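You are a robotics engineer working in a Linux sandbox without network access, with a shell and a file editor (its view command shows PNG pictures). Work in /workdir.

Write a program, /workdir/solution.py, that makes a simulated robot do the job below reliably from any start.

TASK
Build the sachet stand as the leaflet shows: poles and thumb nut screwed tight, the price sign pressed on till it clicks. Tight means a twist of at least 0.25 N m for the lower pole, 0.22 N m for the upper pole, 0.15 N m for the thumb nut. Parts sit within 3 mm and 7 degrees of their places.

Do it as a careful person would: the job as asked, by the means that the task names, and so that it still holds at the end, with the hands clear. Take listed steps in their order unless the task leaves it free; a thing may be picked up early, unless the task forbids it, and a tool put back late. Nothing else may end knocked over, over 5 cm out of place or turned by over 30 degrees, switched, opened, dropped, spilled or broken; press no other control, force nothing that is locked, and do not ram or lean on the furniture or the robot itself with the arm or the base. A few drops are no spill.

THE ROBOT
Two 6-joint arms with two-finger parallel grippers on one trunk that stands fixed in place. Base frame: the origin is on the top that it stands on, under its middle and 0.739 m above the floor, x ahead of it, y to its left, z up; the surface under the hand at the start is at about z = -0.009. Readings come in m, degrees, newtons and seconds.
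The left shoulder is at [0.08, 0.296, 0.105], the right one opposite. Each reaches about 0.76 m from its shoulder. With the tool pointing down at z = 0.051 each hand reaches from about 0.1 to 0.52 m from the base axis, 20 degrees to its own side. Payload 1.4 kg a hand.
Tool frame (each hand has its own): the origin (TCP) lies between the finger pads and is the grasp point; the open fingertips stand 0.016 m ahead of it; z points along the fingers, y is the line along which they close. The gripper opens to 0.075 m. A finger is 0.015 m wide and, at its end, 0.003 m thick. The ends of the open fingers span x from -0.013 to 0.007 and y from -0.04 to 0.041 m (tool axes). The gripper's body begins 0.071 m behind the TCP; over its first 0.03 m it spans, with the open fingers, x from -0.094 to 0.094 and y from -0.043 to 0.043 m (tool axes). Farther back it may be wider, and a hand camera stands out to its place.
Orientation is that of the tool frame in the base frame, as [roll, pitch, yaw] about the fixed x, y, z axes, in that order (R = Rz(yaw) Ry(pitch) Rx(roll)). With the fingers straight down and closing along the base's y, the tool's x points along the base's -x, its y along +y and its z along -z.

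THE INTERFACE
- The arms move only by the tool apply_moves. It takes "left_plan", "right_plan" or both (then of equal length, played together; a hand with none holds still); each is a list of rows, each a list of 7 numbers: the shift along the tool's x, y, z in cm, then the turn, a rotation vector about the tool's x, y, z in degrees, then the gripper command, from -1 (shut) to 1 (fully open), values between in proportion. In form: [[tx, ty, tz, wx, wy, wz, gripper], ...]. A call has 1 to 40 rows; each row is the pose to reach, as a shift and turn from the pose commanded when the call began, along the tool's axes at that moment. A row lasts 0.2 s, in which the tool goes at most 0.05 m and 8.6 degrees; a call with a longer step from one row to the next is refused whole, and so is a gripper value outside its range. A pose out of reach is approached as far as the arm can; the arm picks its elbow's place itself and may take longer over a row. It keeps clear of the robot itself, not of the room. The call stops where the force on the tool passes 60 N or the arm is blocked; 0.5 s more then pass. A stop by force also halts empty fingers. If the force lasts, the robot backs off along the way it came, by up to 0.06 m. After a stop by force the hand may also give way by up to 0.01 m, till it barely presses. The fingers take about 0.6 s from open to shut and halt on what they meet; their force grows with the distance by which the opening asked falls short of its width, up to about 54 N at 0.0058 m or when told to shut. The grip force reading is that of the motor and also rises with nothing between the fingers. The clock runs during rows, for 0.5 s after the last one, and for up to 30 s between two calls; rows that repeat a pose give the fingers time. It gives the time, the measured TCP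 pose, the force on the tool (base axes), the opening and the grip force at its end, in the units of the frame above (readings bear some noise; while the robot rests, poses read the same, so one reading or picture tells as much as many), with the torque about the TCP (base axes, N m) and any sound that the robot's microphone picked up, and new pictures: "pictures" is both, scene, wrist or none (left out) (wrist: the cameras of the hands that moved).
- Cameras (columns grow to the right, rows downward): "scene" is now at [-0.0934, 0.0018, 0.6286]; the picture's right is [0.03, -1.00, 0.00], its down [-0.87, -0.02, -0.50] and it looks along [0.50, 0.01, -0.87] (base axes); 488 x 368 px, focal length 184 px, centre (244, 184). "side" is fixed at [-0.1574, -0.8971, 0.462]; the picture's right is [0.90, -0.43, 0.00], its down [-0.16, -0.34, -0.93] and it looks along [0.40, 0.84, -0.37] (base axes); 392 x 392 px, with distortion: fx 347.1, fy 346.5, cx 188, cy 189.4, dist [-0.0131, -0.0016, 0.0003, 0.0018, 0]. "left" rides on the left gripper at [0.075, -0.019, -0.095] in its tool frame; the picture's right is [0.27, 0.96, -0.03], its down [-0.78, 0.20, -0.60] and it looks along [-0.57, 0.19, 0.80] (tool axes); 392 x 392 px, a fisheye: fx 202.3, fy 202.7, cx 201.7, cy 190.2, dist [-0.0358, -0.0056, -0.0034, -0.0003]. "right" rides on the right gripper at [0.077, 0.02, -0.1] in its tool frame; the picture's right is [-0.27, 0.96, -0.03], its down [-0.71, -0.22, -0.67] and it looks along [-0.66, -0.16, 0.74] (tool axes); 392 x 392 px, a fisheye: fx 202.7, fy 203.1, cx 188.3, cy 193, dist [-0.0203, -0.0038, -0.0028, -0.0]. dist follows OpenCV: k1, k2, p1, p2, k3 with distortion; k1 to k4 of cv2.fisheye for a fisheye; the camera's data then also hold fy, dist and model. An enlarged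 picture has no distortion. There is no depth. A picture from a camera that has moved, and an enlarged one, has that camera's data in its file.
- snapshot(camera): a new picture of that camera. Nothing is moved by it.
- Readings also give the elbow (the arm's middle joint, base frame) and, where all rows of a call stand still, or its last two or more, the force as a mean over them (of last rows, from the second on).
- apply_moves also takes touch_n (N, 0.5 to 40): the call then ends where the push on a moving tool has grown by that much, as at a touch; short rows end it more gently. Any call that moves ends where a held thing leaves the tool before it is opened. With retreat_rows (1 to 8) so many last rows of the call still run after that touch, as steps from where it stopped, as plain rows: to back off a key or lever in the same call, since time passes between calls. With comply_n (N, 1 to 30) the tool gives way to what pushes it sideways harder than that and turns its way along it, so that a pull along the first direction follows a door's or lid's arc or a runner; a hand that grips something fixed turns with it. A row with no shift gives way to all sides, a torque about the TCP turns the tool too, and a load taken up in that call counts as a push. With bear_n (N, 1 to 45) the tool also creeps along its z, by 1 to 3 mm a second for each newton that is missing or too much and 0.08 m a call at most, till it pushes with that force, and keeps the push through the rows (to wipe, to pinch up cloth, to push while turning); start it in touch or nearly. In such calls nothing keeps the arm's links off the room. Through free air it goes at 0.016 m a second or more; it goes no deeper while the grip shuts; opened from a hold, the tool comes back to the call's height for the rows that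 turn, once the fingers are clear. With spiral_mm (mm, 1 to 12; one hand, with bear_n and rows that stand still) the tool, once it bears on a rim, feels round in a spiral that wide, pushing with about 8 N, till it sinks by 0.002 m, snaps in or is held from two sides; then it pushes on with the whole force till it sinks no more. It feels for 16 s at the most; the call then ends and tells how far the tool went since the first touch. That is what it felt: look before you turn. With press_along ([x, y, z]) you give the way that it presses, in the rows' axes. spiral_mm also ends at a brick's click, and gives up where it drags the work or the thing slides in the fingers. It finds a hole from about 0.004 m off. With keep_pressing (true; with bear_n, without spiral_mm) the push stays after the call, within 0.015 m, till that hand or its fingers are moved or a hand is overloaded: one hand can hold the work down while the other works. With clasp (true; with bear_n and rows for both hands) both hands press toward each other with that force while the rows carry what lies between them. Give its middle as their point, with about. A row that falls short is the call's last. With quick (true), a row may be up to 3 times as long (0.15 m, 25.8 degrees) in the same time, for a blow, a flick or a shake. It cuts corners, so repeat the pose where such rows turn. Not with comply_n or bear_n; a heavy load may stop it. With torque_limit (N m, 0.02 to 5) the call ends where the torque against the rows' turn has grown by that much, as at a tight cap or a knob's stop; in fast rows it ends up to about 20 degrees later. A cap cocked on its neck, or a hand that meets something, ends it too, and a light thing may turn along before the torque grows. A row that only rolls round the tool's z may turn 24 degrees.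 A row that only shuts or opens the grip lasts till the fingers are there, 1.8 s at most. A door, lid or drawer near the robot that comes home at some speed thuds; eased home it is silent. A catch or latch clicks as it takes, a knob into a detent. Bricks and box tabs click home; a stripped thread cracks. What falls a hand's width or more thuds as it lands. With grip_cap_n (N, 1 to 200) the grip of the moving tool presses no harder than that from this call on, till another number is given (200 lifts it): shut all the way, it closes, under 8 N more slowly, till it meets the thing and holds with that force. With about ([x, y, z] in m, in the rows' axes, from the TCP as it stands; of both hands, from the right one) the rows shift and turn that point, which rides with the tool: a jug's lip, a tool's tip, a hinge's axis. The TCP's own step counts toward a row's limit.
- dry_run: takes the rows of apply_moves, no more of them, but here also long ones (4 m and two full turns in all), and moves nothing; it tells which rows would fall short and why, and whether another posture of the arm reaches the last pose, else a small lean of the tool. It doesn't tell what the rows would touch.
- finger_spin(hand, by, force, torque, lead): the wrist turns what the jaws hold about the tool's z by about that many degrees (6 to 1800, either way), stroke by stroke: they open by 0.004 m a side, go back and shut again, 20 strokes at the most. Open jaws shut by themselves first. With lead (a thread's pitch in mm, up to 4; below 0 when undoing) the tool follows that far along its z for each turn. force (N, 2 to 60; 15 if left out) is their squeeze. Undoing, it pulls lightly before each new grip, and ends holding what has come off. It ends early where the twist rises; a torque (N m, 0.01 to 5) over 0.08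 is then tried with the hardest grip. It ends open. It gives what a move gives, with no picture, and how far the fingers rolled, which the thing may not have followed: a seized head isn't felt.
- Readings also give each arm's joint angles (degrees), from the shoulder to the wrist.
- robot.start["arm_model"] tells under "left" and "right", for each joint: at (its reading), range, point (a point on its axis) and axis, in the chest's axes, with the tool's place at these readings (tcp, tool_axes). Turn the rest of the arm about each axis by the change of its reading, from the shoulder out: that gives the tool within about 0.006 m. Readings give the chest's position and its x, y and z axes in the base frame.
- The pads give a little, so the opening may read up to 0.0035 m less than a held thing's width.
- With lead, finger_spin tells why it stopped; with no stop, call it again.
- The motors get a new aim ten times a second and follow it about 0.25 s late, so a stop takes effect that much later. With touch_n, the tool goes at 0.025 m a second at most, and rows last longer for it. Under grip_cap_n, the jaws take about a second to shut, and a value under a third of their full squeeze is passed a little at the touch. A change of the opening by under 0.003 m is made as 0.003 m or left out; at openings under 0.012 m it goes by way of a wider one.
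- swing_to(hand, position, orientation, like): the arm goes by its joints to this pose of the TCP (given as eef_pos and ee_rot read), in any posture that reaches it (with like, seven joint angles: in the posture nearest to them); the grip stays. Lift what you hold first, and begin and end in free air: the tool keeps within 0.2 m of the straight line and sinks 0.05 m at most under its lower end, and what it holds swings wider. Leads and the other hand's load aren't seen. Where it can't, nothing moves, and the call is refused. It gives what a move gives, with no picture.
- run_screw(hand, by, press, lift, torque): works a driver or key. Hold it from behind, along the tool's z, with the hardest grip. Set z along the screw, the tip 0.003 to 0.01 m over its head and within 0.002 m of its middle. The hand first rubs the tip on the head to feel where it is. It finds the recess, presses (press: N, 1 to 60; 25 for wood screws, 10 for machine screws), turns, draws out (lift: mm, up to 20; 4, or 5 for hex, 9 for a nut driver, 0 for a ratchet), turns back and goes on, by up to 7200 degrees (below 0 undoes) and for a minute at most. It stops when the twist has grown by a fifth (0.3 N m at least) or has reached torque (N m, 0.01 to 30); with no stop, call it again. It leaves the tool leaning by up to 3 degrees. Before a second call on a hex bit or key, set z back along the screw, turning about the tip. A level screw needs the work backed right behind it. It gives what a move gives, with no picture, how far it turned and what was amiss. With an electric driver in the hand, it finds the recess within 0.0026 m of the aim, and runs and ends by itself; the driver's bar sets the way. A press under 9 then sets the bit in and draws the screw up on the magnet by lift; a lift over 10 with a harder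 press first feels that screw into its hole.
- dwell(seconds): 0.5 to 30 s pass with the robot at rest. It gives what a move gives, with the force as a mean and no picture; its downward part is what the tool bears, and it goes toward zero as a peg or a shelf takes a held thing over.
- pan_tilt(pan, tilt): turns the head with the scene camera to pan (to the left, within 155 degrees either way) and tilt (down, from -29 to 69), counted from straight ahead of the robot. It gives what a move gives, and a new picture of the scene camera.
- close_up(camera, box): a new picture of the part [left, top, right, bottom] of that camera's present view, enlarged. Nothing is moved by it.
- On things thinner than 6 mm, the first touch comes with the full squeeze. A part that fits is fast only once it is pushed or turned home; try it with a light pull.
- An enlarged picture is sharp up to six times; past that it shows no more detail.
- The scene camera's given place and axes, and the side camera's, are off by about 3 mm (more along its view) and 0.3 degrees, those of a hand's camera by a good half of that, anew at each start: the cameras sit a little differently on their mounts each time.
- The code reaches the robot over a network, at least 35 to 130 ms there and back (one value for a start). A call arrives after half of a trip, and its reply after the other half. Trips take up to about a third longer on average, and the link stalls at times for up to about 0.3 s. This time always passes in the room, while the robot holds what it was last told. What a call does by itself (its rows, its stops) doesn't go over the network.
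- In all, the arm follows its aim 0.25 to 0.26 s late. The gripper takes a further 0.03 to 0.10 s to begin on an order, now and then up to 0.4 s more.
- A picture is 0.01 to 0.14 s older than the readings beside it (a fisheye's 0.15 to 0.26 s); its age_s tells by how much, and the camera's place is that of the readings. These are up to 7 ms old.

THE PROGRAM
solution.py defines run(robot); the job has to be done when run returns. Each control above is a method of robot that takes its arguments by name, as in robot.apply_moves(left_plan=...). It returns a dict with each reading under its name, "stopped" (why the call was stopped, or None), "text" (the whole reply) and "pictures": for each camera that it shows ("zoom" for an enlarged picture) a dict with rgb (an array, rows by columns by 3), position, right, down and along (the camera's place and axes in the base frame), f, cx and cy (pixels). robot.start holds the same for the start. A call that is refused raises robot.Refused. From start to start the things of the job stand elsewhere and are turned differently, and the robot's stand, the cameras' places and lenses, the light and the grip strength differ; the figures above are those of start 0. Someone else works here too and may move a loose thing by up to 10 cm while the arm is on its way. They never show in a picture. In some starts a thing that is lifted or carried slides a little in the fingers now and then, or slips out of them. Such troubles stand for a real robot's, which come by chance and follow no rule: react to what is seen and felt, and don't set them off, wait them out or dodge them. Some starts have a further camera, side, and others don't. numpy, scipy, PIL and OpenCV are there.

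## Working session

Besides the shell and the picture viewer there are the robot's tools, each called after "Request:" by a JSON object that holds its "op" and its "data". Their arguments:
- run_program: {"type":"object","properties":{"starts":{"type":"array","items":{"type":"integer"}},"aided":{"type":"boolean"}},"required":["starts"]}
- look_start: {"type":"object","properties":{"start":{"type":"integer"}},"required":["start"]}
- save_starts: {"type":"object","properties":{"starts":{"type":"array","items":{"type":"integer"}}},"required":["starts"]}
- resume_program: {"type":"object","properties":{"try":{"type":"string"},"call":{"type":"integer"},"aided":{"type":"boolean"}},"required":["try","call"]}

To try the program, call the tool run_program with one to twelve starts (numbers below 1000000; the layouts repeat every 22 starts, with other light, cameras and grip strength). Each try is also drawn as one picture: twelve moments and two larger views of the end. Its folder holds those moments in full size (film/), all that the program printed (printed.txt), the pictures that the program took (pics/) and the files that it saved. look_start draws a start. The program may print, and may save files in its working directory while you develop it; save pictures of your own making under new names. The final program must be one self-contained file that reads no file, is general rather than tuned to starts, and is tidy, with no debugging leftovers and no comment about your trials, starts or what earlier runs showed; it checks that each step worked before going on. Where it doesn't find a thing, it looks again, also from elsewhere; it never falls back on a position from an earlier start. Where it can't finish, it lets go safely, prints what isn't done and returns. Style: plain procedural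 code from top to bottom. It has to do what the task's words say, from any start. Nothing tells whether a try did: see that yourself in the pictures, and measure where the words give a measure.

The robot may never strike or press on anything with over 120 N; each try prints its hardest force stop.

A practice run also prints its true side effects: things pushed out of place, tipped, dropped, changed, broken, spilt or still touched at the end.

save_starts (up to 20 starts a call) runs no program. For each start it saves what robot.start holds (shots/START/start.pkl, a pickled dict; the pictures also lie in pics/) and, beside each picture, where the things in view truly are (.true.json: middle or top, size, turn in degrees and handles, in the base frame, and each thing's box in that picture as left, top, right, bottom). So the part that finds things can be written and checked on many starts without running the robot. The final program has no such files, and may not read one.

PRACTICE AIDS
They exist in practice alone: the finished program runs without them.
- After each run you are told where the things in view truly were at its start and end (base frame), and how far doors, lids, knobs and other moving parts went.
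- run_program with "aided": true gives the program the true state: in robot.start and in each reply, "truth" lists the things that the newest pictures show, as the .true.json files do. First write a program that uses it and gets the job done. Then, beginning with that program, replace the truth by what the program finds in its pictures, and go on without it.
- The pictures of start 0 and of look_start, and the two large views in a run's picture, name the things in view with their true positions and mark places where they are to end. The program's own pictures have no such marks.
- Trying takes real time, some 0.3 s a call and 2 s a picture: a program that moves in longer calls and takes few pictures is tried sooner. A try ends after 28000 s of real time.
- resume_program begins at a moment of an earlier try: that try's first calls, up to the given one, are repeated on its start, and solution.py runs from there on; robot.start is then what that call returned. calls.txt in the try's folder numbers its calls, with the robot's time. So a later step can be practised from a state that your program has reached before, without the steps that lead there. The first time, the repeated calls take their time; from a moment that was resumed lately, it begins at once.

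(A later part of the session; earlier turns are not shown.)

View /workdir/tmp/a.png

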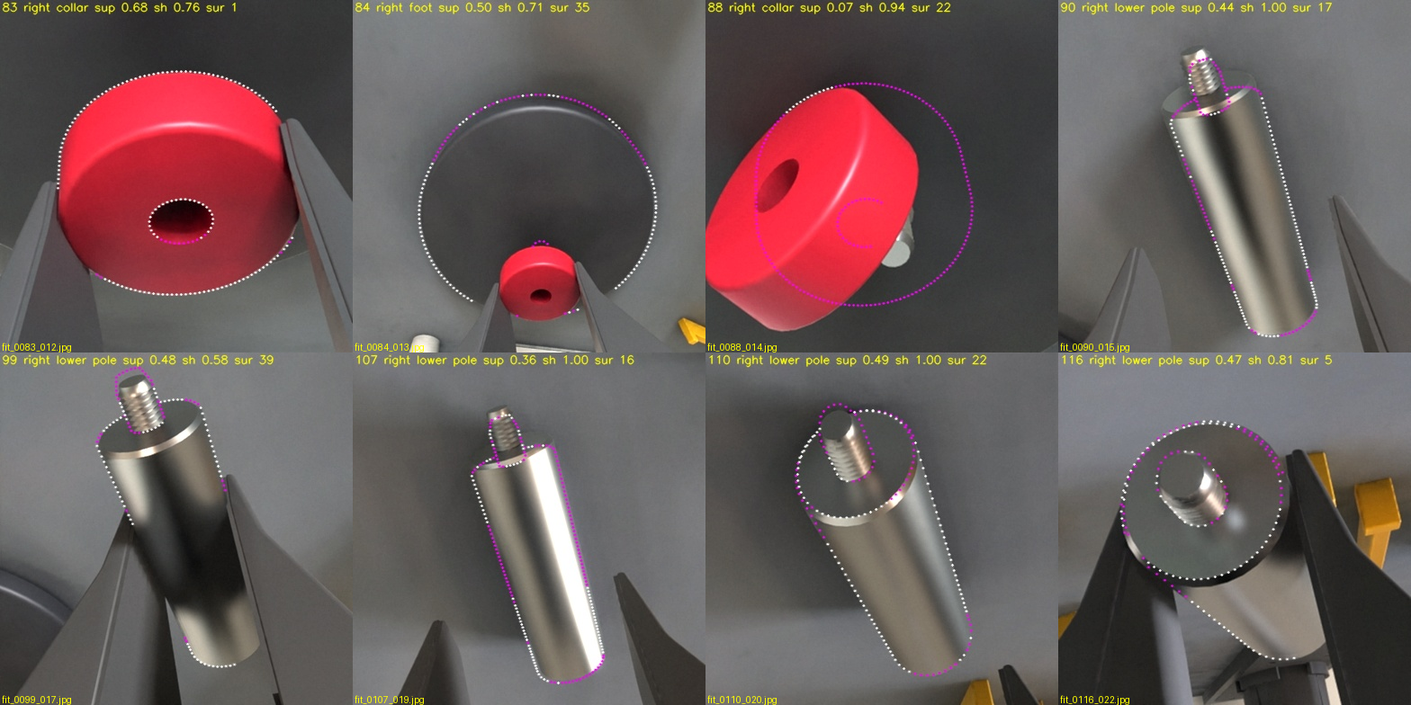

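```bash
cd /workdir && wc -l src/*.py dev/*.py && cat build.sh && cat src/a_head.py src/b_geometry.py
```

```text
   18 src/a_head.py
  156 src/b_geometry.py
  149 src/c_estimate.py
  270 src/d_vision.py
  203 src/f_motion.py
  174 src/g_handling.py
   41 dev/an4.py
   39 dev/batch.py
   41 dev/batch2.py
   49 dev/blobpnp.py
   13 dev/e1.py
   14 dev/e2.py
   21 dev/e3.py
   21 dev/fric.py
   44 dev/geo.py
   39 dev/hx.py
   32 dev/kin0.py
   28 dev/kin1.py
   10 dev/leads.py
   27 dev/lib.py
   16 dev/mosaic0.py
   55 dev/mot0.py
   23 dev/ov6.py
   24 dev/selfc.py
   14 dev/sub.py
   31 dev/t5.py
   29 dev/truthcam.py
   85 dev/wrap.py
 1666 total
#!/bin/bash
# usage: build.sh [experiment file]
cd /workdir
if [ -z "$1" ]; then cat src/?_*.py > solution.py; else cat src/?_*.py dev/wrap.py "$@" > solution.py; fi
python -m py_compile solution.py && wc -l solution.py
"""Builds the sachet stand: collar, two poles, hub, six hooks, cover, thumb nut and price sign.

One Kalman filter holds the poses of all parts together with the errors of both arms and of the cameras.
It is fed by fitting the parts' outlines to enlarged pictures. Poses are 4 x 4 matrices in metres,
joint angles are in degrees, and the drawings of the parts and of the arm are in millimetres.
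"""
import itertools
from types import SimpleNamespace as Record

import cv2
import numpy as np
from scipy.linalg import block_diag
from scipy.spatial import ConvexHull
from scipy.spatial.transform import Rotation

MM, DEG = 0.001, np.pi / 180
inverse, norm = np.linalg.inv, np.linalg.norm
W = Record()


# ---------------------------------------------------------------- geometry

def shift(x, y, z):
    T = np.eye(4)
    T[:3, 3] = x, y, z
    return T


def turn(axis, degrees):
    """Rotation about "x", "y" or "z"; an array of angles gives an array of poses."""
    angle = np.radians(degrees)
    i = "xyz".index(axis)
    j, k = (i + 1) % 3, (i + 2) % 3
    T = np.zeros(np.shape(angle) + (4, 4))
    T[..., i, i] = T[..., 3, 3] = 1
    T[..., j, j] = T[..., k, k] = np.cos(angle)
    T[..., k, j], T[..., j, k] = np.sin(angle), -np.sin(angle)
    return T


def pose_from(position, rotation):
    T = shift(*position)
    T[:3, :3] = rotation.as_matrix()
    return T


def carry(T, points):
    return points @ np.swapaxes(T[..., :3, :3], -1, -2) + T[..., None, :3, 3]


def nudged(T, step):
    """T shifted by step[:3] and turned about its own origin by step[3:], both in its parent's axes."""
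    moved = shift(*(T[:3, 3] + step[:3]))
    moved[:3, :3] = cv2.Rodrigues(np.array(step[3:6], float))[0] @ T[:3, :3]
    return moved


def gap(A, B):
    """The step that nudges A onto B."""
    return np.r_[B[:3, 3] - A[:3, 3], Rotation.from_matrix(B[:3, :3] @ A[:3, :3].T).as_rotvec()]


def heading(vector):
    return np.degrees(np.arctan2(vector[1], vector[0]))


def wrapped(degrees, period=360):
    return (degrees + period / 2) % period - period / 2


def solid(points, turned=False):
    """The convex body round the points (mm): its corners, its planes and its bounds."""
    corners = np.array(points, float) * MM
    return Record(corners=corners, planes=np.unique(ConvexHull(corners).equations.round(6), axis=0), turned=turned,
                  middle=(corners.min(0) + corners.max(0)) / 2, half=np.ptp(corners, axis=0) / 2)


def ring(radius, z, sides=48):
    angles = np.arange(sides + 1) * 2 * np.pi / sides
    return np.c_[radius * np.cos(angles), radius * np.sin(angles), np.full(sides + 1, z)]


def lathe(*profile, sides=48):
    return solid(np.vstack([ring(radius, z, sides)[1:] for radius, z in profile]), turned=True)


def disc(radius, low, high, bevel=0.0, sides=48):
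    return lathe((radius - bevel, low), (radius, low + bevel), (radius, high - bevel), (radius - bevel, high), sides=sides)


def block(xs, ys, zs, bevel=0.0):
    corners = np.array(list(itertools.product(xs, ys, zs)), float)
    inward = bevel * np.sign(corners.mean(0) - corners)
    return solid(np.vstack([corners + inward * (1 - keep) for keep in np.eye(3)]))


# ---------------------------------------------------------------- the arms

JOINT_RANGE = np.array([[-148, -88, 2, -88, -88, -118], [148, 118, 175, 88, 88, 118]])


def link_poses(base, q):
    """Turret, upper arm, forearm, wrist, neck and tool for the joint angles q (one set or many)."""
    turret = base @ turn("z", q[..., 0])
    upper = turret @ shift(0.02, 0, 0.105) @ turn("y", q[..., 1])
    fore = upper @ shift(0, 0, 0.264) @ turn("y", q[..., 2] - 90)
    wrist = fore @ shift(0.245, 0, 0.06) @ turn("y", q[..., 3] - 90)
    neck = wrist @ shift(0, 0, -0.074) @ turn("x", q[..., 4])
    tool = neck @ turn("z", q[..., 5]) @ shift(-0.044, 0, -0.1663) @ turn("y", 180)
    return turret, upper, fore, wrist, neck, tool


def joint_axes(links):
    """The six joints' directions and a point on each."""
    frames = [(links[k], axis) for k, axis in ((0, 2), (1, 1), (2, 1), (3, 1), (4, 0), (4, 2))]
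    return np.array([T[:3, axis] for T, axis in frames]), np.array([T[:3, 3] for T, _ in frames])


def joints_for(base, T):
    """Joint angles that put the tool at T (one pose or many); NaN where it is out of reach."""
    T = inverse(base) @ T
    neck = T[..., :3, 3] + T[..., :3, :3] @ [-0.044, 0, -0.1663]
    swing = np.degrees(np.arctan2(neck[..., 1], neck[..., 0]))
    M = turn("z", -swing) @ T @ turn("y", 180)
    pitch = np.arctan2(M[..., 0, 2], M[..., 2, 2])
    out = np.hypot(neck[..., 0], neck[..., 1]) + 0.074 * np.sin(pitch) - 0.02
    up = neck[..., 2] + 0.074 * np.cos(pitch) - 0.105
    upper, fore = 0.264, np.hypot(0.245, 0.06)
    cosine = (out ** 2 + up ** 2 - upper ** 2 - fore ** 2) / (2 * upper * fore)
    bend = np.arccos(np.where(np.abs(cosine) <= 1, cosine, np.nan))
    shoulder = np.arctan2(out, up) - np.arctan2(fore * np.sin(bend), upper + fore * np.cos(bend))
    elbow = bend + np.arctan2(0.06, 0.245)
    lean, roll = np.arcsin(np.clip(-M[..., 1, 2], -1, 1)), np.arctan2(M[..., 1, 0], M[..., 1, 1])
    return np.degrees(np.stack([swing * DEG, shoulder, elbow, pitch - shoulder - elbow + np.pi, lean, roll], -1))


def joint_margin(q):
    """Degrees left to the nearest joint stop; negative beyond one or out of reach."""
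    return np.nan_to_num(np.minimum(q - JOINT_RANGE[0], JOINT_RANGE[1] - q).min(-1), nan=-99)


def hand_solids(opening, margin):
    """Fingers and gripper body in the tool frame, for an opening and a margin in mm."""
    side = [(7, 16, 3), (-6, 16, 3), (-19, 0, 5), (-35, -20, 9), (-55, -40, 14), (7, -40, 18), (-85, -62, 22), (7, -62, 22)]
    fingers = [solid([(x + np.sign(x) * margin, sign * (opening / 2 + y), z + margin)
                      for x, z, thick in side for y in (-margin, thick + margin)]) for sign in (1, -1)]
    return fingers + [block((-95, 8 + margin), (-60, 60), (-85, -62))]


# ---------------------------------------------------------------- the kit

def kind(colour, solids, marks=()):
    """A part's drawing. The marks are the edges that show within its upward faces."""
    corners = np.vstack([s.corners for s in solids])
    middle = (corners.min(0) + corners.max(0)) / 2
    return Record(colour=colour, solids=solids, marks=[np.array(line, float) * MM for line in marks], corners=corners,
                  middle=middle, radius=norm(corners - middle, axis=1).max(), height=corners[:, 2].max())


T_SLOT = np.array([(28.7, -4.05), (23.8, -4.05), (23.8, -6.85), (15.3, -6.85), (15.3, 6.85), (23.8, 6.85), (23.8, 4.05), (28.7, 4.05)])
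HUB_TOP = np.vstack([np.c_[T_SLOT, np.full(8, 22)], ring(29, 22)[2:7]])
HUES = {"red": (-2, 26), "yellow": (45, 24), "green": (130, 45), "blue": (220, 30)}
KINDS = {
    "foot": kind("dark", [disc(70, 0, 18, 1.2, 96), lathe((4, 32), (4, 39), (2.8, 42)), disc(5, 18, 32)], [ring(2.8, 42)]),
    "collar": kind("red", [disc(21, 0, 14, 0.85)], [ring(5.45, 14)]),
    "lower pole": kind("steel", [disc(12.5, 0, 72.5, 0.4), lathe((4, 72.5), (4, 81), (2.8, 84))], [ring(12, 72.5)]),
    "upper pole": kind("white", [disc(12.5, 0, 70, 0.7), disc(6, 70, 100), lathe((4, 100), (4, 123.7), (2.8, 126.7))]),
    "hub": kind("blue", [disc(29, 0, 22)], [ring(6.8, 22), *carry(turn("z", np.arange(6) * 60), HUB_TOP)]),
    "hook": kind("yellow", [block((-4, 4), (-6.6, 6.6), (0, 17.8), 0.4), block((0, 70), (-3.75, 3.75), (0, 17.8), 0.4),
                            block((63.5, 70), (-3.75, 3.75), (10, 26.5), 0.4)]),
    "cover": kind("green", [disc(29, 0, 8, 0.85)], [ring(6.8, 8)]),
    "nut": kind("yellow", [disc(14, 0, 12, 0.5, 12)], [ring(4.4, 12)]),
    "sign": kind("red", [lathe((21.5, 0), (22.2, 0.7), (22.2, 31.1), (20.3, 33))]),
}
```

```bash
cd /workdir && cat src/c_estimate.py src/d_vision.py
```

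```text
# ---------------------------------------------------------------- the estimate

def spread(shift_mm, turn_deg):
    """Standard deviations of a pose, each given as one number or as three."""
    return np.r_[np.broadcast_to(shift_mm, 3) * MM, np.broadcast_to(turn_deg, 3) * DEG]


def add_unknowns(sigmas):
    first = len(W.x)
    W.x, W.P = np.r_[W.x, np.zeros(len(sigmas))], block_diag(W.P, np.diag(np.square(sigmas)))
    return slice(first, len(W.x))


def add_frame(parent, pose, sigmas, **more):
    """A frame with an uncertain pose in its parent, which is another frame, an arm's tool or None (the base)."""
    W.frames.append(Record(parent=parent, pose=pose, slot=add_unknowns(sigmas), **more))
    return W.frames[-1]


def is_arm(frame):
    return hasattr(frame, "camera")


def size():
    """How large the kit is against its drawings."""
    return 1 + W.x[0]


def joint_errors(arm, q):
    """Matrix that turns the state into the joints' errors: offset, sag under load, backlash and a loose rest."""
    links = link_poses(arm.nominal, q)
    hand = links[5][:3, 3] + links[5][:3, :3] @ [-0.044, 0, -0.11]
    axes, pivots = joint_axes(links)
    E = np.zeros((6, len(W.x)))
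    E[:, arm.offset] = E[:, arm.loose] = np.eye(6)
    E[:, arm.sag] = np.diag(np.cross(hand - pivots, axes)[:, 2])
    E[:, arm.backlash] = np.diag(arm.sense)
    return E


def locate(frame):
    """A frame's pose in the base frame, and its twist about the base's origin per unit of the state."""
    if frame is None:
        return np.eye(4), np.zeros((6, len(W.x)))
    if is_arm(frame):
        E = joint_errors(frame, frame.q)
        base, J = locate(frame.base)
        links = link_poses(base, frame.q + E @ W.x)
        axes, pivots = joint_axes(links)
        return links[5], J + np.c_[np.cross(pivots, axes), axes].T @ E * DEG
    above, J = locate(frame.parent)
    T, R = above @ frame.pose, above[:3, :3]
    J[:, frame.slot] += np.block([[R, np.cross(T[:3, 3], R.T).T], [np.zeros((3, 3)), R]])
    return T, J


def where(frame):
    return locate(frame)[0]


def relation(frame, viewer):
    """The pose of a frame as another sees it, and the nudge of that pose per unit of the state."""
    (T, J), (V, K) = locate(frame), locate(viewer)
    J -= K
    J[:3] += np.cross(J[3:].T, T[:3, 3]).T
    return inverse(V) @ T, np.r_[V[:3, :3].T @ J[:3], V[:3, :3].T @ J[3:]]


def doubt(frame, viewer):
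    H = relation(frame, viewer)[1]
    return np.sqrt(np.abs(np.diag(H @ W.P @ H.T)))


def surprise(H, misfit):
    """Squared Mahalanobis length of a measurement whose rows have unit noise."""
    return misfit @ np.linalg.solve(H @ W.P @ H.T + np.eye(len(H)), misfit)


def absorb(H, misfit):
    """Kalman update with a measurement whose rows have unit noise."""
    gain = np.linalg.solve(H @ W.P @ H.T + np.eye(len(H)), H @ W.P).T
    keep = np.eye(len(W.x)) - gain @ H
    W.x, W.P = W.x + gain @ misfit, keep @ W.P @ keep.T + gain @ gain.T
    for frame in W.frames:
        frame.pose, W.x[frame.slot] = nudged(frame.pose, W.x[frame.slot]), 0


def loosen(frame, sigmas):
    W.P[frame.slot, frame.slot] += np.diag(np.square(sigmas))


def reset(frame, parent, pose, sigmas):
    frame.parent, frame.pose = parent, pose
    W.P[frame.slot] = W.P[:, frame.slot] = 0
    loosen(frame, sigmas)


def attach(frame, parent, sigmas):
    """From now on the frame rides on this parent; it may have moved by the sigmas in the change."""
    frame.pose, H = relation(frame, parent)
    F = np.eye(len(W.x))
    F[frame.slot] = H
    frame.parent, W.P = parent, F @ W.P @ F.T
    loosen(frame, sigmas)


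def note_joints(arm, q):
    """Take a new reading of the joints; what was known of the looseness of a joint fades as it turns."""
    moved = q - arm.q
    arm.q, arm.sense = q, np.clip(arm.sense + moved / 0.3, -1, 1)
    keep = np.ones(len(W.x))
    keep[arm.loose] = np.exp(-np.sqrt(np.abs(moved) / 25))
    W.x, W.P = W.x * keep, W.P * np.outer(keep, keep)
    W.P[arm.loose, arm.loose] += np.diag((1 - keep[arm.loose] ** 2) * LOOSE ** 2)


LOOSE = np.array([0.08, 0.09, 0.09, 0.12, 0.12, 0.12])


def read_pose(reply, name):
    return pose_from(reply[name + "_eef_pos"], Rotation.from_euler("xyz", reply[name + "_ee_rot"], degrees=True))


def lens_pose(picture):
    return pose_from(picture["position"], Rotation.from_matrix(np.c_[picture["right"], picture["down"], picture["along"]]))


def begin(robot):
    """Set up the estimate from the first readings."""
    W.robot, W.reply, W.frames, W.parts, W.arms, W.scenery = robot, robot.start, [], [], [], []
    W.x, W.P, W.random = np.zeros(1), np.array([[0.04 ** 2]]), np.random.default_rng(0)
    W.table = add_frame(None, shift(0, 0, -0.005), spread((0, 0, 7), 0))
    pictures = robot.start["pictures"]
    W.head = add_frame(None, lens_pose(pictures["scene"]), spread(0, 0))
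    W.scene = add_frame(W.head, np.eye(4), spread((3, 3, 5), 0.3), name="scene")
    for name, side in (("left", 1), ("right", -1)):
        arm = Record(name=name, side=side, nominal=shift(0.06, 0.3 * side, 0), aim=read_pose(robot.start, name),
                     sense=np.zeros(6), drag=np.zeros((2, 6)), grip=1.0, opening=robot.start[name + "_grip_width"],
                     offset=add_unknowns([1.3, 1.2, 1.2, 3, 3, 3]), sag=add_unknowns([0, 1, 1, 1.3, 1.3, 1.3]),
                     backlash=add_unknowns([0.07] * 6), loose=add_unknowns(LOOSE))
        W.x[arm.sag], W.x[arm.backlash] = [0, 1.2, 0.6, 2.2, 2.2, 2.2], -0.1
        arm.q = joints_for(arm.nominal, arm.aim)
        arm.base = add_frame(None, arm.nominal, spread((9, 7, 5), 0.5))
        arm.camera = add_frame(arm, inverse(arm.aim) @ lens_pose(pictures[name]), spread(2, 0.2), name=name)
        W.arms.append(arm)
    for camera in (W.scene, W.arms[0].camera, W.arms[1].camera):
        camera.lens = pictures[camera.name]


# ---------------------------------------------------------------- seeing

def developed(camera, picture):
    """An enlarged picture with its colour cast taken out."""
    rgb = picture["rgb"].astype(np.float32)
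    grey = rgb[::4, ::4].reshape(-1, 3)
    grey = grey[(grey.min(1) > np.maximum(40, 0.68 * grey.max(1))) & (grey.max(1) < 240)]
    if len(grey) > 100:
        rgb *= np.median(grey.mean(1, keepdims=True) / grey, axis=0)
    return Record(camera=camera, rgb=rgb, f=picture["f"], centre=np.array([picture["cx"], picture["cy"]]) - 0.5, slopes={})


def pixels_of(view, points):
    return view.centre + view.f * points[:, :2] / np.maximum(points[:, 2:], 0.01)


def rays_of(view, pixels):
    return np.c_[(pixels - view.centre) / view.f, np.ones(len(pixels))]


def lens_pixels(camera, points):
    """Where points, given in a camera's axes, lie in its whole picture."""
    lens, flat = camera.lens, np.maximum(np.hypot(points[:, 0], points[:, 1]), 1e-9)
    angle = np.minimum(np.arctan2(flat, points[:, 2]), 1.45)
    if lens.get("model") == "fisheye":
        out = angle * (1 + sum(k * angle ** (2 * n + 2) for n, k in enumerate(lens["dist"])))
    else:
        out = np.tan(angle)
    return [lens["cx"], lens["cy"]] + lens["f"] * points[:, :2] * (out / flat)[:, None]


def tint(rgb, colour):
    """How strongly each pixel has the colour, from 0 to about 1, whatever its brightness."""
    hue, saturation, value = cv2.split(cv2.cvtColor(rgb, cv2.COLOR_RGB2HSV))
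    middle, width = HUES[colour]
    return saturation * value / (value + 25) * np.clip((width - np.abs(wrapped(hue - middle))) / 8, 0, 1)


def slopes(view, colour, shrink):
    """Downhill gradient of a colour's tint, or else of the brightness, in the picture made smaller."""
    key = colour if colour in HUES else "grey", shrink
    if key not in view.slopes:
        rgb = cv2.resize(view.rgb, None, fx=1 / shrink, fy=1 / shrink, interpolation=cv2.INTER_AREA)
        rgb = cv2.GaussianBlur(rgb, (0, 0), 0.9)
        level = tint(rgb, colour) if colour in HUES else np.log(rgb.mean(2) + 25)
        view.slopes[key] = np.dstack([cv2.Sobel(level, -1, 1, 0), cv2.Sobel(level, -1, 0, 1)]) / -8
    return view.slopes[key]


def response(view, edges, pixels, shrink):
    """Slope across each edge at its pixels (edges x tries x 2), and how much that looks like the edge (0 to 1)."""
    at = ((pixels + 0.5) / shrink - 0.5).astype(np.float32)
    slope = cv2.remap(slopes(view, edges.colour, shrink), at, None, cv2.INTER_LINEAR)
    if edges.mark.any():
        slope[edges.mark] = cv2.remap(slopes(view, "grey", shrink), at[edges.mark], None, cv2.INTER_LINEAR)
    across = slope[..., 0] * edges.normal[:, :1] + slope[..., 1] * edges.normal[:, 1:]
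    falling, rising = {"dark": (0.5, 1), "white": (1, 0.7), "steel": (1, 1)}.get(edges.colour, (1, 0))
    weight = np.where(edges.mark[:, None], 1, np.where(across > 0, falling, rising)).astype(np.float32)
    floor = np.where(edges.mark | (edges.colour not in HUES), 0.012, 0.03).astype(np.float32)[:, None]
    return np.abs(across) * weight, weight * (across ** 2 / (slope[..., 0] ** 2 + slope[..., 1] ** 2 + floor ** 2)) ** 1.5


def scaled(T):
    return T @ np.diag([size(), size(), size(), 1])


def entry_depth(planes, rays):
    """Depth at which each ray from the origin enters a convex body; infinite where it misses."""
    slope = rays @ planes[:, :3].T
    depth = -planes[:, 3] / np.where(slope == 0, 1e-12, slope)
    enters, leaves = np.where(slope < 0, depth, 0).max(1), np.where(slope >= 0, depth, np.inf).min(1)
    return np.where(enters < leaves, enters, np.inf)


def screens(camera, part, seen_at):
    """What could hide the part from the camera: (planes in the camera's axes, whether it has the part's colour)."""
    eye = inverse(where(camera))
    bodies = [(scaled(where(other)), other.kind.solids, other.kind.colour == part.kind.colour)
              for other in W.parts if other is not part and other.found]
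    for arm in W.arms:
        links = link_poses(arm.base.pose, true_joints(arm, arm.q))
        bodies.append((links[5], hand_solids(round(arm.opening / MM), 1.5 if camera is arm.camera else 3), False))
        if camera is not arm.camera:
            bodies += [(links[k], [body], False) for k, body in ARM_SOLIDS]
    middle = carry(seen_at, part.kind.middle[None])[0]
    half = 1.5 * part.kind.radius * norm(middle) / middle[2] ** 2
    found = []
    for T, solids, alike in bodies:
        for body in solids:
            corners = carry(eye @ T, body.corners)
            off = corners[:, :2] / np.maximum(corners[:, 2:], 0.001) - middle[:2] / middle[2]
            if (off.min(0) < half).all() and (off.max(0) > -half).all():
                found.append((body.planes @ inverse(eye @ T), alike))
    return found


def outline(view, shape, T, hiding, count):
    """About so many points on the visible edges of a shape that has the pose T in the camera's axes."""
    X, lines, owners = scaled(T), [], []
    for k, body in enumerate(shape.solids):
        corners = carry(X, body.corners)
        order = cv2.convexHull(pixels_of(view, corners).astype(np.float32), returnPoints=False)[:, 0]
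        lines.append(corners[np.r_[order, order[0]]])
        owners += [k] * len(order)
    if T[:3, 2] @ carry(X, np.array([[0, 0, shape.height]]))[0] < -0.25 * norm(T[:3, 3]):
        lines += [carry(X, mark) for mark in shape.marks]
        owners += [-1] * sum(len(mark) - 1 for mark in shape.marks)
    starts, ends = np.vstack([line[:-1] for line in lines]), np.vstack([line[1:] for line in lines])
    along = pixels_of(view, ends) - pixels_of(view, starts)
    length = norm(along, axis=1) + 1e-9
    marks = np.interp((np.arange(count) + 0.5) / count * length.sum(), np.r_[0, length.cumsum()], np.arange(len(length) + 1))
    k = marks.astype(int)
    points = starts[k] + (marks - k)[:, None] * (ends[k] - starts[k])
    normal, owner = along[k] @ [[0, -1], [1, 0]] / length[k, None], np.array(owners)[k]
    pixels = pixels_of(view, points)
    beside = rays_of(view, pixels + normal * (0.3 * MM * view.f / points[:, 2:]))
    own = np.ones(count, bool)
    for k, body in enumerate(shape.solids):
        depth = entry_depth(body.planes @ inverse(X), beside)
        alike = (owner >= 0) & (shape.colour in HUES)
        own &= (owner == k) | np.where(alike, np.isinf(depth), depth > points[:, 2] - 1.5 * MM)
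    shown = own & ((pixels > 3) & (pixels < np.array(view.rgb.shape[1::-1]) - 4)).all(1)
    for planes, alike in hiding:
        depth = entry_depth(planes, beside)
        shown &= np.isinf(depth) if alike else depth > points[:, 2] - 1.5 * MM
    return Record(points=points[shown], pixels=pixels[shown], normal=normal[shown].astype(np.float32),
                  mark=owner[shown] < 0, colour=shape.colour, share=shown.sum() / max(own.sum(), 1), whole=own.sum())


def best_shift(view, edges, covariance):
    """The shift in the picture, within three standard deviations, that lays the edges best on it, and its score."""
    reach = 3 * np.sqrt(np.diag(covariance))
    shrink = int(np.clip(reach.max() / 20, 1, max(1, np.ptp(edges.pixels, axis=0).max() / 25)))
    steps = [np.arange(-n, n + 1) * 1.5 * shrink for n in np.minimum(reach / (1.5 * shrink), 60).astype(int)]
    shifts = np.stack(np.meshgrid(*steps), -1).reshape(-1, 2)
    distance = ((shifts @ inverse(covariance)) * shifts).sum(1)
    shifts, distance = shifts[distance <= 9], distance[distance <= 9]
    score = response(view, edges, edges.pixels[:, None] + shifts, shrink)[1].mean(0) * (1 - 0.015 * distance)
    return shifts[score.argmax()], score.max()


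def edge_rates(view, edges, origin):
    """Pixels by which each edge moves outward per nudge of its part, per change of size and per bloom of the outline."""
    points, normal = edges.points, edges.normal
    push = np.c_[normal, -(normal * points[:, :2]).sum(1) / points[:, 2]] * view.f / points[:, 2:]
    return np.c_[push, np.cross(points - origin, push), (push * (points - origin)).sum(1) / size(), ~edges.mark]


def fit_edges(view, shape, T, covariance, hiding, window):
    """Pull a shape from the pose T onto the picture's edges, held by the covariance of its pose and size."""
    sizes, axes = np.linalg.eigh(block_diag(covariance, 0.7 ** 2))
    root, step, offsets = axes * np.sqrt(np.maximum(sizes, 0)), np.zeros(8), np.arange(-9, 10)
    for width in (window, max(window / 2, 2.5), 2.5, 1.5):
        pose, shrink, taken = nudged(T, step), max(1, round(width / 3)), np.r_[step[:6], 0, 0]
        edges = outline(view, shape, pose, hiding, 200)
        if len(edges.points) < 12:
            return None
        rates = edge_rates(view, edges, pose[:3, 3])
        tries = (rates @ (step - taken))[:, None] + offsets * shrink
        slope, like = response(view, edges, edges.pixels[:, None] + edges.normal[:, None] * tries[..., None], shrink)
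        before, here, after = slope[:, :-2], slope[:, 1:-1], slope[:, 2:]
        like = like[:, 1:-1] * ((here >= before) & (here > after)) * np.sqrt(here / (slope.max(1, keepdims=True) + 1e-6))
        peaks = tries[:, 1:-1] + shrink * np.clip((after - before) / np.maximum(4 * here - 2 * before - 2 * after, 1e-6), -1, 1)
        for narrow in (1, 0.8, 0.65, 0.5):
            weights = like * np.exp(-0.5 * ((peaks - (rates @ (step - taken))[:, None]) / (width * narrow)) ** 2)
            misfit, weight = peaks[np.arange(len(peaks)), weights.argmax(1)], weights.max(1)
            noise = np.hypot(0.4, 0.1 * MM * view.f / edges.points[:, 2].mean()) * np.sqrt(edges.whole / 16)
            A = rates @ root * np.sqrt(weight)[:, None] / noise
            step = root @ np.linalg.solve(A.T @ A + np.eye(8), A.T @ ((misfit + rates @ taken) * np.sqrt(weight) / noise))
    rows = np.c_[rates[:, [7]], rates[:, :7], misfit + rates[:, :6] @ (taken - step)[:6]] * np.sqrt(weight)[:, None] / noise
    rows = np.linalg.qr(np.r_[rows, np.eye(9)[:1] / 0.7], mode="r")[1:8, 1:]
    return Record(pose=nudged(T, step), rates=rows[:, :7], misfit=rows[:, 7], support=weight.mean(), share=edges.share,
                  edges=edges, weight=weight, found=edges.pixels + edges.normal * misfit[:, None])


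def with_size(H):
    return np.r_[H, np.eye(1, len(W.x))]


def match(view, part, play, draws=0):
    """Fit a part that may have moved by its play, from its estimated pose and so many others near that."""
    T, H = relation(part, view.camera)
    H = with_size(H)
    covariance = 2 * H @ W.P @ H.T + (H[:, part.slot] * play ** 2) @ H[:, part.slot].T + np.diag(np.r_[spread(0.3, 0.3), 0] ** 2)
    middle = carry(scaled(T), part.kind.middle[None])
    if middle[0, 2] < 0.03:
        return None
    hiding = screens(view.camera, part, T)
    cross = Record(points=np.repeat(middle, 2, 0), normal=np.eye(2), mark=np.ones(2, bool))
    rates = edge_rates(view, cross, T[:3, 3])[:, :7]
    scatter = rates @ covariance @ rates.T + np.eye(2)
    gain = covariance @ rates.T @ inverse(scatter)
    steps = np.random.default_rng(0).multivariate_normal(np.zeros(7), covariance, draws + 1, check_valid="ignore")
    steps[0], starts = 0, []
    for step in steps - steps @ rates.T @ gain.T:
        edges = outline(view, part.kind, nudged(T, step), hiding, 90)
        if len(edges.points) >= 8:
            moved, score = best_shift(view, edges, scatter)
            starts.append((score * edges.share ** 0.3, nudged(T, step + gain @ moved)))
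    starts.sort(key=lambda start: -start[0])
    window = np.clip(np.sqrt(scatter.trace()) / 2, 3, 9)
    fits = [fit_edges(view, part.kind, pose, covariance, hiding, window) for _, pose in starts[:3]]
    return max(filter(None, fits), key=lambda fit: fit.support * fit.share ** 0.3, default=None)


def measurement(camera, part, fit):
    """A fit as rows for the Kalman filter."""
    T, H = relation(part, camera)
    blur = fit.rates[:, :6] * spread(0.1 + 0.3 * norm(T[:3, 3]), 0.25)
    whiten = inverse(np.linalg.cholesky(np.eye(7) + blur @ blur.T))
    return whiten @ fit.rates @ with_size(H), whiten @ (fit.misfit + fit.rates[:, :6] @ gap(T, fit.pose))


ARM_SOLIDS = [(0, block((-45, 60), (-45, 45), (0, 145))), (1, block((-40, 40), (-45, 45), (0, 305))),
              (2, block((-40, 280), (-42, 42), (-20, 100))), (3, block((-35, 85), (-35, 35), (-110, 35))),
              (5, block((-76, -12), (-32, 32), (-200, -85))), (5, block((-15, 105), (-35, 35), (-135, -95)))]
NEEDED = {"dark": 0.2, "steel": 0.3, "white": 0.3, "blue": 0.38}


def judge(view, part, play=None, draws=0):
    """Measure a part in a picture. True if it is there, False if it is not, None if the picture can't tell."""
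    play = part.play if play is None else play
    fit = match(view, part, play, draws)
    if fit is None or fit.share < 0.25:
        return None
    if fit.support < NEEDED.get(part.kind.colour, 0.45):
        return False
    H, misfit = measurement(view.camera, part, fit)
    if surprise(H, misfit) > 22:
        before = W.P.copy()
        loosen(part, play)
        if surprise(H, misfit) > 45:
            W.P = before
            return False
    absorb(H, misfit)
    return True


def close_up(camera, points, margin):
    """An enlarged picture round points given in the camera's axes, or None if they are out of its view."""
    if np.median(points[:, 2] / norm(points, axis=1)) < 0.5:
        return None
    pixels, whole = lens_pixels(camera, points), np.array(camera.lens["rgb"].shape[1::-1])
    border = margin * camera.lens["f"] / norm(points.mean(0))
    middle, half = (pixels.min(0) + pixels.max(0)) / 2, np.maximum(np.ptp(pixels, axis=0) / 2 + border, whole / 12)
    if (middle < 0).any() or (middle > whole).any():
        return None
    box = np.r_[np.maximum(middle - half, 0), np.minimum(middle + half, whole)].astype(int).tolist()
    return developed(camera, W.robot.close_up(camera=camera.name, box=box)["pictures"]["zoom"])


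def in_sight(camera, part):
    """The share of a part's edges that nothing known hides from the camera."""
    T = relation(part, camera)[0]
    middle = carry(scaled(T), part.kind.middle[None])[0]
    if middle[2] < 0.5 * norm(middle):
        return 0
    blank = Record(f=200, centre=np.array([350, 350]), rgb=np.empty((700, 700, 0)))
    return outline(blank, part.kind, T, screens(camera, part, T), 60).share


def look(camera, part, play=None, draws=0):
    """Take a picture of a part and measure it; the answer is that of judge."""
    if in_sight(camera, part) < 0.25:
        return None
    margin = 3 * MM + 2.5 * max(doubt(part, camera)[:2].max(), (part.play if play is None else play)[:3].max())
    view = close_up(camera, carry(scaled(relation(part, camera)[0]), part.kind.corners), margin)
    return view and judge(view, part, play, draws)
```

```bash
cd /workdir && cat src/f_motion.py
```

```text
# ---------------------------------------------------------------- moving

def beads(link, start, end, radius, count):
    return [(link, *point, radius) for point in np.linspace(start, end, count)]


def finger_beads():
    rows = [(13, -3, 2, 3), (8, -8, 3, 3), (2, -13, 4, 3.2), (-6, -19, 4, 4), (-16, -26, 4, 5.5), (-28, -35, 4, 7.5), (-44, -50, 4, 10)]
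    return np.array([(x, radius * 0.7 - 0.6, z, radius) for z, back, count, radius in rows for x in np.linspace(7 - radius, back, count)]) * MM


FINGER_BEADS = finger_beads()
ARM_BEADS = np.array(
    beads(1, (0, 0, 70), (0, 0, 264), 55, 5) + beads(2, (30, 0, 45), (245, 0, 60), 52, 6) + beads(3, (0, 0, -40), (0, 0, -74), 44, 2)
    + beads(3, (35, 0, -70), (60, 0, -70), 40, 2) + beads(5, (-44, 0, -170), (-44, 0, -105), 35, 4)
    + beads(5, (0, 0, -125), (60, 0, -118), 16, 4) + beads(5, (88, -18, -110), (88, 18, -110), 23, 2)
    + [bead for x in (-84, -57, -30, -4) for bead in beads(5, (x, -44, -73), (x, 44, -73), 17, 5)])
MAST = [(np.eye(4), disc(50, 0, 100), 1), (shift(0, 0, 0.1) @ turn("y", -14), disc(30, 0, 600), 1)]


def things(spared):
    """What stands on and round the table, as (pose, body, growth)."""
    return [(where(W.table) @ T, body, 1) for T, body in W.scenery] + [
        (where(part), body, size()) for part in W.parts for body in part.kind.solids
        if part.found and not any(part is other for other in spared)]


def obstacles(arm, spared):
    """Everything that this arm must not touch."""
    bodies = things([*spared] + [part for part in W.parts if part.parent is arm])
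    other = other_arm(arm)
    links = link_poses(other.base.pose, true_joints(other, other.q))
    return bodies + [(links[k], body, 1) for k, body in ARM_SOLIDS + [(5, body) for body in hand_solids(75, 3)]]


def distance_to(bodies, points):
    nearest = np.full(points.shape[:-1], np.inf)
    for T, body, growth in bodies:
        off = np.abs((points - T[..., None, :3, 3]) @ T[..., :3, :3] - body.middle * growth)
        x, y, z = (np.hypot(off[..., 0], off[..., 1]), 0, off[..., 2]) if body.turned else np.moveaxis(off, -1, 0)
        x, y, z = (value - half * growth for value, half in zip((x, y, z), body.half))
        outside = np.sqrt(np.maximum(x, 0) ** 2 + np.maximum(y, 0) ** 2 + np.maximum(z, 0) ** 2)
        nearest = np.minimum(nearest, outside + np.minimum(np.maximum(np.maximum(x, y), z), 0))
    return nearest


def clearance(arm, q, bodies, opening=None, load=True):
    """For each set of true joint angles, the least distance to the bodies, to the table and to the robot itself."""
    links = link_poses(arm.base.pose, np.atleast_2d(q))
    finger = FINGER_BEADS + [0, (arm.opening if opening is None else opening) / 2, 0, 0]
    hand = [finger, finger * [1, -1, 1, 1]]
    for part in W.parts:
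        if part.parent is arm and load:
            points = carry(scaled(part.pose), part.kind.corners[::max(3, len(part.kind.corners) // 24) | 1])
            hand.append(np.c_[points, np.zeros(len(points))])
    groups = [(k, ARM_BEADS[ARM_BEADS[:, 0] == k, 1:] * MM) for k in (1, 2, 3, 5)] + [(5, np.vstack(hand))]
    points = np.concatenate([carry(links[k], group[:, :3]) for k, group in groups], axis=1)
    radii, wrist = np.concatenate([group[:, 3] for _, group in groups]), (ARM_BEADS[:, 0] < 3).sum()
    own = distance_to(MAST, points)
    own[:, wrist:] = np.minimum(own[:, wrist:], distance_to([(links[k], body, 1) for k, body in ARM_SOLIDS[:2]], points[:, wrist:]))
    return [(distance - radii).min(1) for distance in (distance_to(bodies, points), points[..., 2] - W.table.pose[2, 3], own)]


def other_arm(arm):
    return W.arms[arm is W.arms[0]]


def true_joints(arm, q):
    return q + joint_errors(arm, q) @ W.x


def read_joints(arm, q):
    """What the motors read when the joints truly stand at q."""
    return q - joint_errors(arm, q) @ W.x


def order(control, **arguments):
    """Run one of the robot's controls and take in its readings."""
    W.reply = getattr(W.robot, control)(**arguments)
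    for arm in W.arms:
        note_joints(arm, joints_for(arm.nominal, read_pose(W.reply, arm.name)))
        arm.opening = W.reply[arm.name + "_grip_width"]
    return W.reply


def send(arm, aims, **options):
    """Command the tool through these poses, one a row. False if the robot stopped on the way."""
    aims = list(aims)
    while aims:
        steps = [gap(np.eye(4), inverse(arm.aim) @ T) for T in aims[:40]]
        steps = list(itertools.takewhile(lambda step: norm(step[3:]) < 150 * DEG, steps))
        rows = [[*(step[:3] * 100).tolist(), *(step[3:] / DEG).tolist(), arm.grip] for step in steps]
        arm.aim, aims = aims[len(rows) - 1], aims[len(rows):]
        if order("apply_moves", **{arm.name + "_plan": rows}, **options)["stopped"]:
            arm.aim = read_pose(W.reply, arm.name)
            return False
    return True


def between(arm, start, end, stride, swivel):
    """Joint angles from start (left out) to end, such that the tool goes so far (m, degrees) at most from one to the next."""
    tools = link_poses(arm.nominal, np.linspace(start, end, 13))[5]
    steps = np.array([gap(A, B) for A, B in zip(tools, tools[1:])])
    count = 12 * max(norm(steps[:, :3], axis=1).max() / stride, norm(steps[:, 3:], axis=1).max() / (swivel * DEG))
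    return np.linspace(start, end, int(max(count, np.abs(end - start).max() / (1.5 * swivel))) + 2)[1:]


def follow(arm, path, rest=1, **options):
    """Lead the motors along a path of joint angles, aiming as far ahead of it as their friction holds them back."""
    start = last = arm.q
    lead, sense, aims = joints_for(arm.nominal, arm.aim) - start, np.zeros(6), []
    for q in path:
        going, (back, forth) = np.abs(q - last) > 0.08, friction(arm, q)
        sense, last = np.where(going, np.sign(q - last), sense), np.where(going, q, last)
        lead = np.where(going, np.where(sense > 0, forth, back), lead)
        aims.append(np.clip(q + lead, *JOINT_RANGE))
    if not send(arm, link_poses(arm.nominal, np.array(aims + aims[-1:] * rest))[5], **options):
        return False
    short = np.clip(path[-1] - arm.q, -0.4, 0.4)
    if rest and not options and norm(W.reply[arm.name + "_contact_force"]) < 6:
        arm.drag = np.clip(arm.drag + np.array([sense < 0, sense > 0]) * short * 0.5, -0.7, 0.7)
    return True


def raised(arm, q, height):
    up = joints_for(arm.nominal, shift(0, 0, height) @ link_poses(arm.nominal, q)[5])
    return np.clip(up, JOINT_RANGE[0] + 3, JOINT_RANGE[1] - 3) if height else q


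def route(arm, goal, spared=()):
    """Stops for the true joint angles on a way to the goal that keeps clear of everything, or None."""
    start, bodies, random = true_joints(arm, arm.q), obstacles(arm, spared), np.random.default_rng(0)
    ends = np.array(clearance(arm, np.array([start, goal]), bodies)) - 1 * MM
    heights = sorted(itertools.product((0, 0.04, 0.1, 0.2), repeat=2), key=sum)
    for attempt in range(120):
        first, last = heights[attempt % len(heights)]
        stops = [start, raised(arm, start, first), raised(arm, goal, last), goal]
        if attempt >= len(heights):
            tucked = np.array([0, random.uniform(-35, 10), random.uniform(55, 110), random.uniform(50, 85), 0, 0])
            stops[2:2] = [tucked + stop * [1, 0, 0, 0, 0, 1] for stop in stops[1:3]]
        if np.isnan(stops).any():
            continue
        stops = [start] + [b for a, b in zip(stops, stops[1:]) if np.abs(a - b).max() > 0]
        path = np.vstack([start] + [between(arm, a, b, 0.02, 8) for a, b in zip(stops, stops[1:])])
        tips = link_poses(arm.nominal, path)[5][:, :3, 3]
        wanted = np.minimum(ends[:, :1] + 0.2 * norm(tips - tips[0], axis=1), ends[:, 1:] + 0.2 * norm(tips - tips[-1], axis=1))
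        wanted[2] = min(ends[2].min(), 15 * MM)
        if (clearance(arm, path, bodies) >= np.minimum(wanted, 22 * MM)).all():
            return stops
    return None


def travel(arm, goal, spared=(), rest=3):
    """Bring the arm through free air to these true joint angles."""
    stops = route(arm, goal, spared)
    if stops is None:
        return False
    stops = [read_joints(arm, stop) for stop in stops]
    return follow(arm, np.vstack([between(arm, a, b, 0.032, 5) for a, b in zip([arm.q] + stops[1:], stops[1:] or stops)]), rest)


def parking(arm):
    return np.array([-15.0 if arm.side > 0 else 0.0, 0, 60, 80, 0, 0])


def add_part(name, pose):
    W.parts.append(add_frame(W.table, pose, spread((6, 6, 0.2), (0.1, 0.1, 6)), name=name, kind=KINDS[name], found=True, play=LYING))
    return W.parts[-1]


LYING = spread((2, 2, 0), (0, 0, 3))


def calibrate(arm, views):
    """Look at the coloured parts from very different postures, which shows the errors of the arm and of its camera."""
    random, done = np.random.default_rng(1), [true_joints(arm, arm.q)]
    parts = [part for part in W.parts if part.found and part.kind.colour in HUES and part.name != "nut"]
    places = np.array([where(part)[:3, 3] for part in parts])
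    q = random.uniform([-80, -20, 60, 20, -45, -110], [5, 40, 125, 85, 45, 110], (3000, 6)) * [arm.side, 1, 1, 1, 1, 1]
    tools = link_poses(arm.base.pose, q)[5]
    seen = carry(inverse(tools @ arm.camera.pose), places)
    distance = norm(seen, axis=2)
    good = (seen[..., 2] > 0.7 * distance) & (seen[..., 1] < -0.05 * distance) & (distance < 0.42)
    keep = np.argsort(-np.minimum(good.sum(1), 4) * (tools[:, 2, 3] > 0.1), kind="stable")[:250]
    keep = keep[np.min(clearance(arm, q[keep], obstacles(arm, ())), axis=0) > 0.055]
    for _ in range(3 * views):
        novelty = np.min([norm((q[keep] - other) * [1, 2, 1, 1, 1.5, 0.6], axis=1) for other in done], axis=0)
        best = keep[np.argmax(novelty * np.minimum(good[keep].sum(1), 4))]
        keep = keep[keep != best]
        if len(done) <= views and travel(arm, q[best]):
            done.append(q[best])
            for k in sorted(np.flatnonzero(good[best]), key=lambda k: (parts[k].name == "hook", distance[best, k]))[:4]:
                look(arm.camera, parts[k], draws=8 * (len(done) < 4))


def friction(arm, q):
    """By how many degrees each joint trails its aim at q, going backward and going forward."""
    reach = 0.79 * np.sin(q[1] * DEG) + 0.5 * np.sin((q[1] + q[2] - 14) * DEG)
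    hand = 0.13 * np.sin((180 - q[1] - q[2] - q[3]) * DEG)
    band = [0.3, 0.3 + 0.9 * abs(reach + hand), 0.95, 0.5 + 5.5 * abs(hand), 0.62 + 0.7 * abs(np.sin(q[4] * DEG)), 0.52]
    return np.outer([-1, 1], band) - [0, 0.05, 0.15, 0, 0, 0] + arm.drag
```

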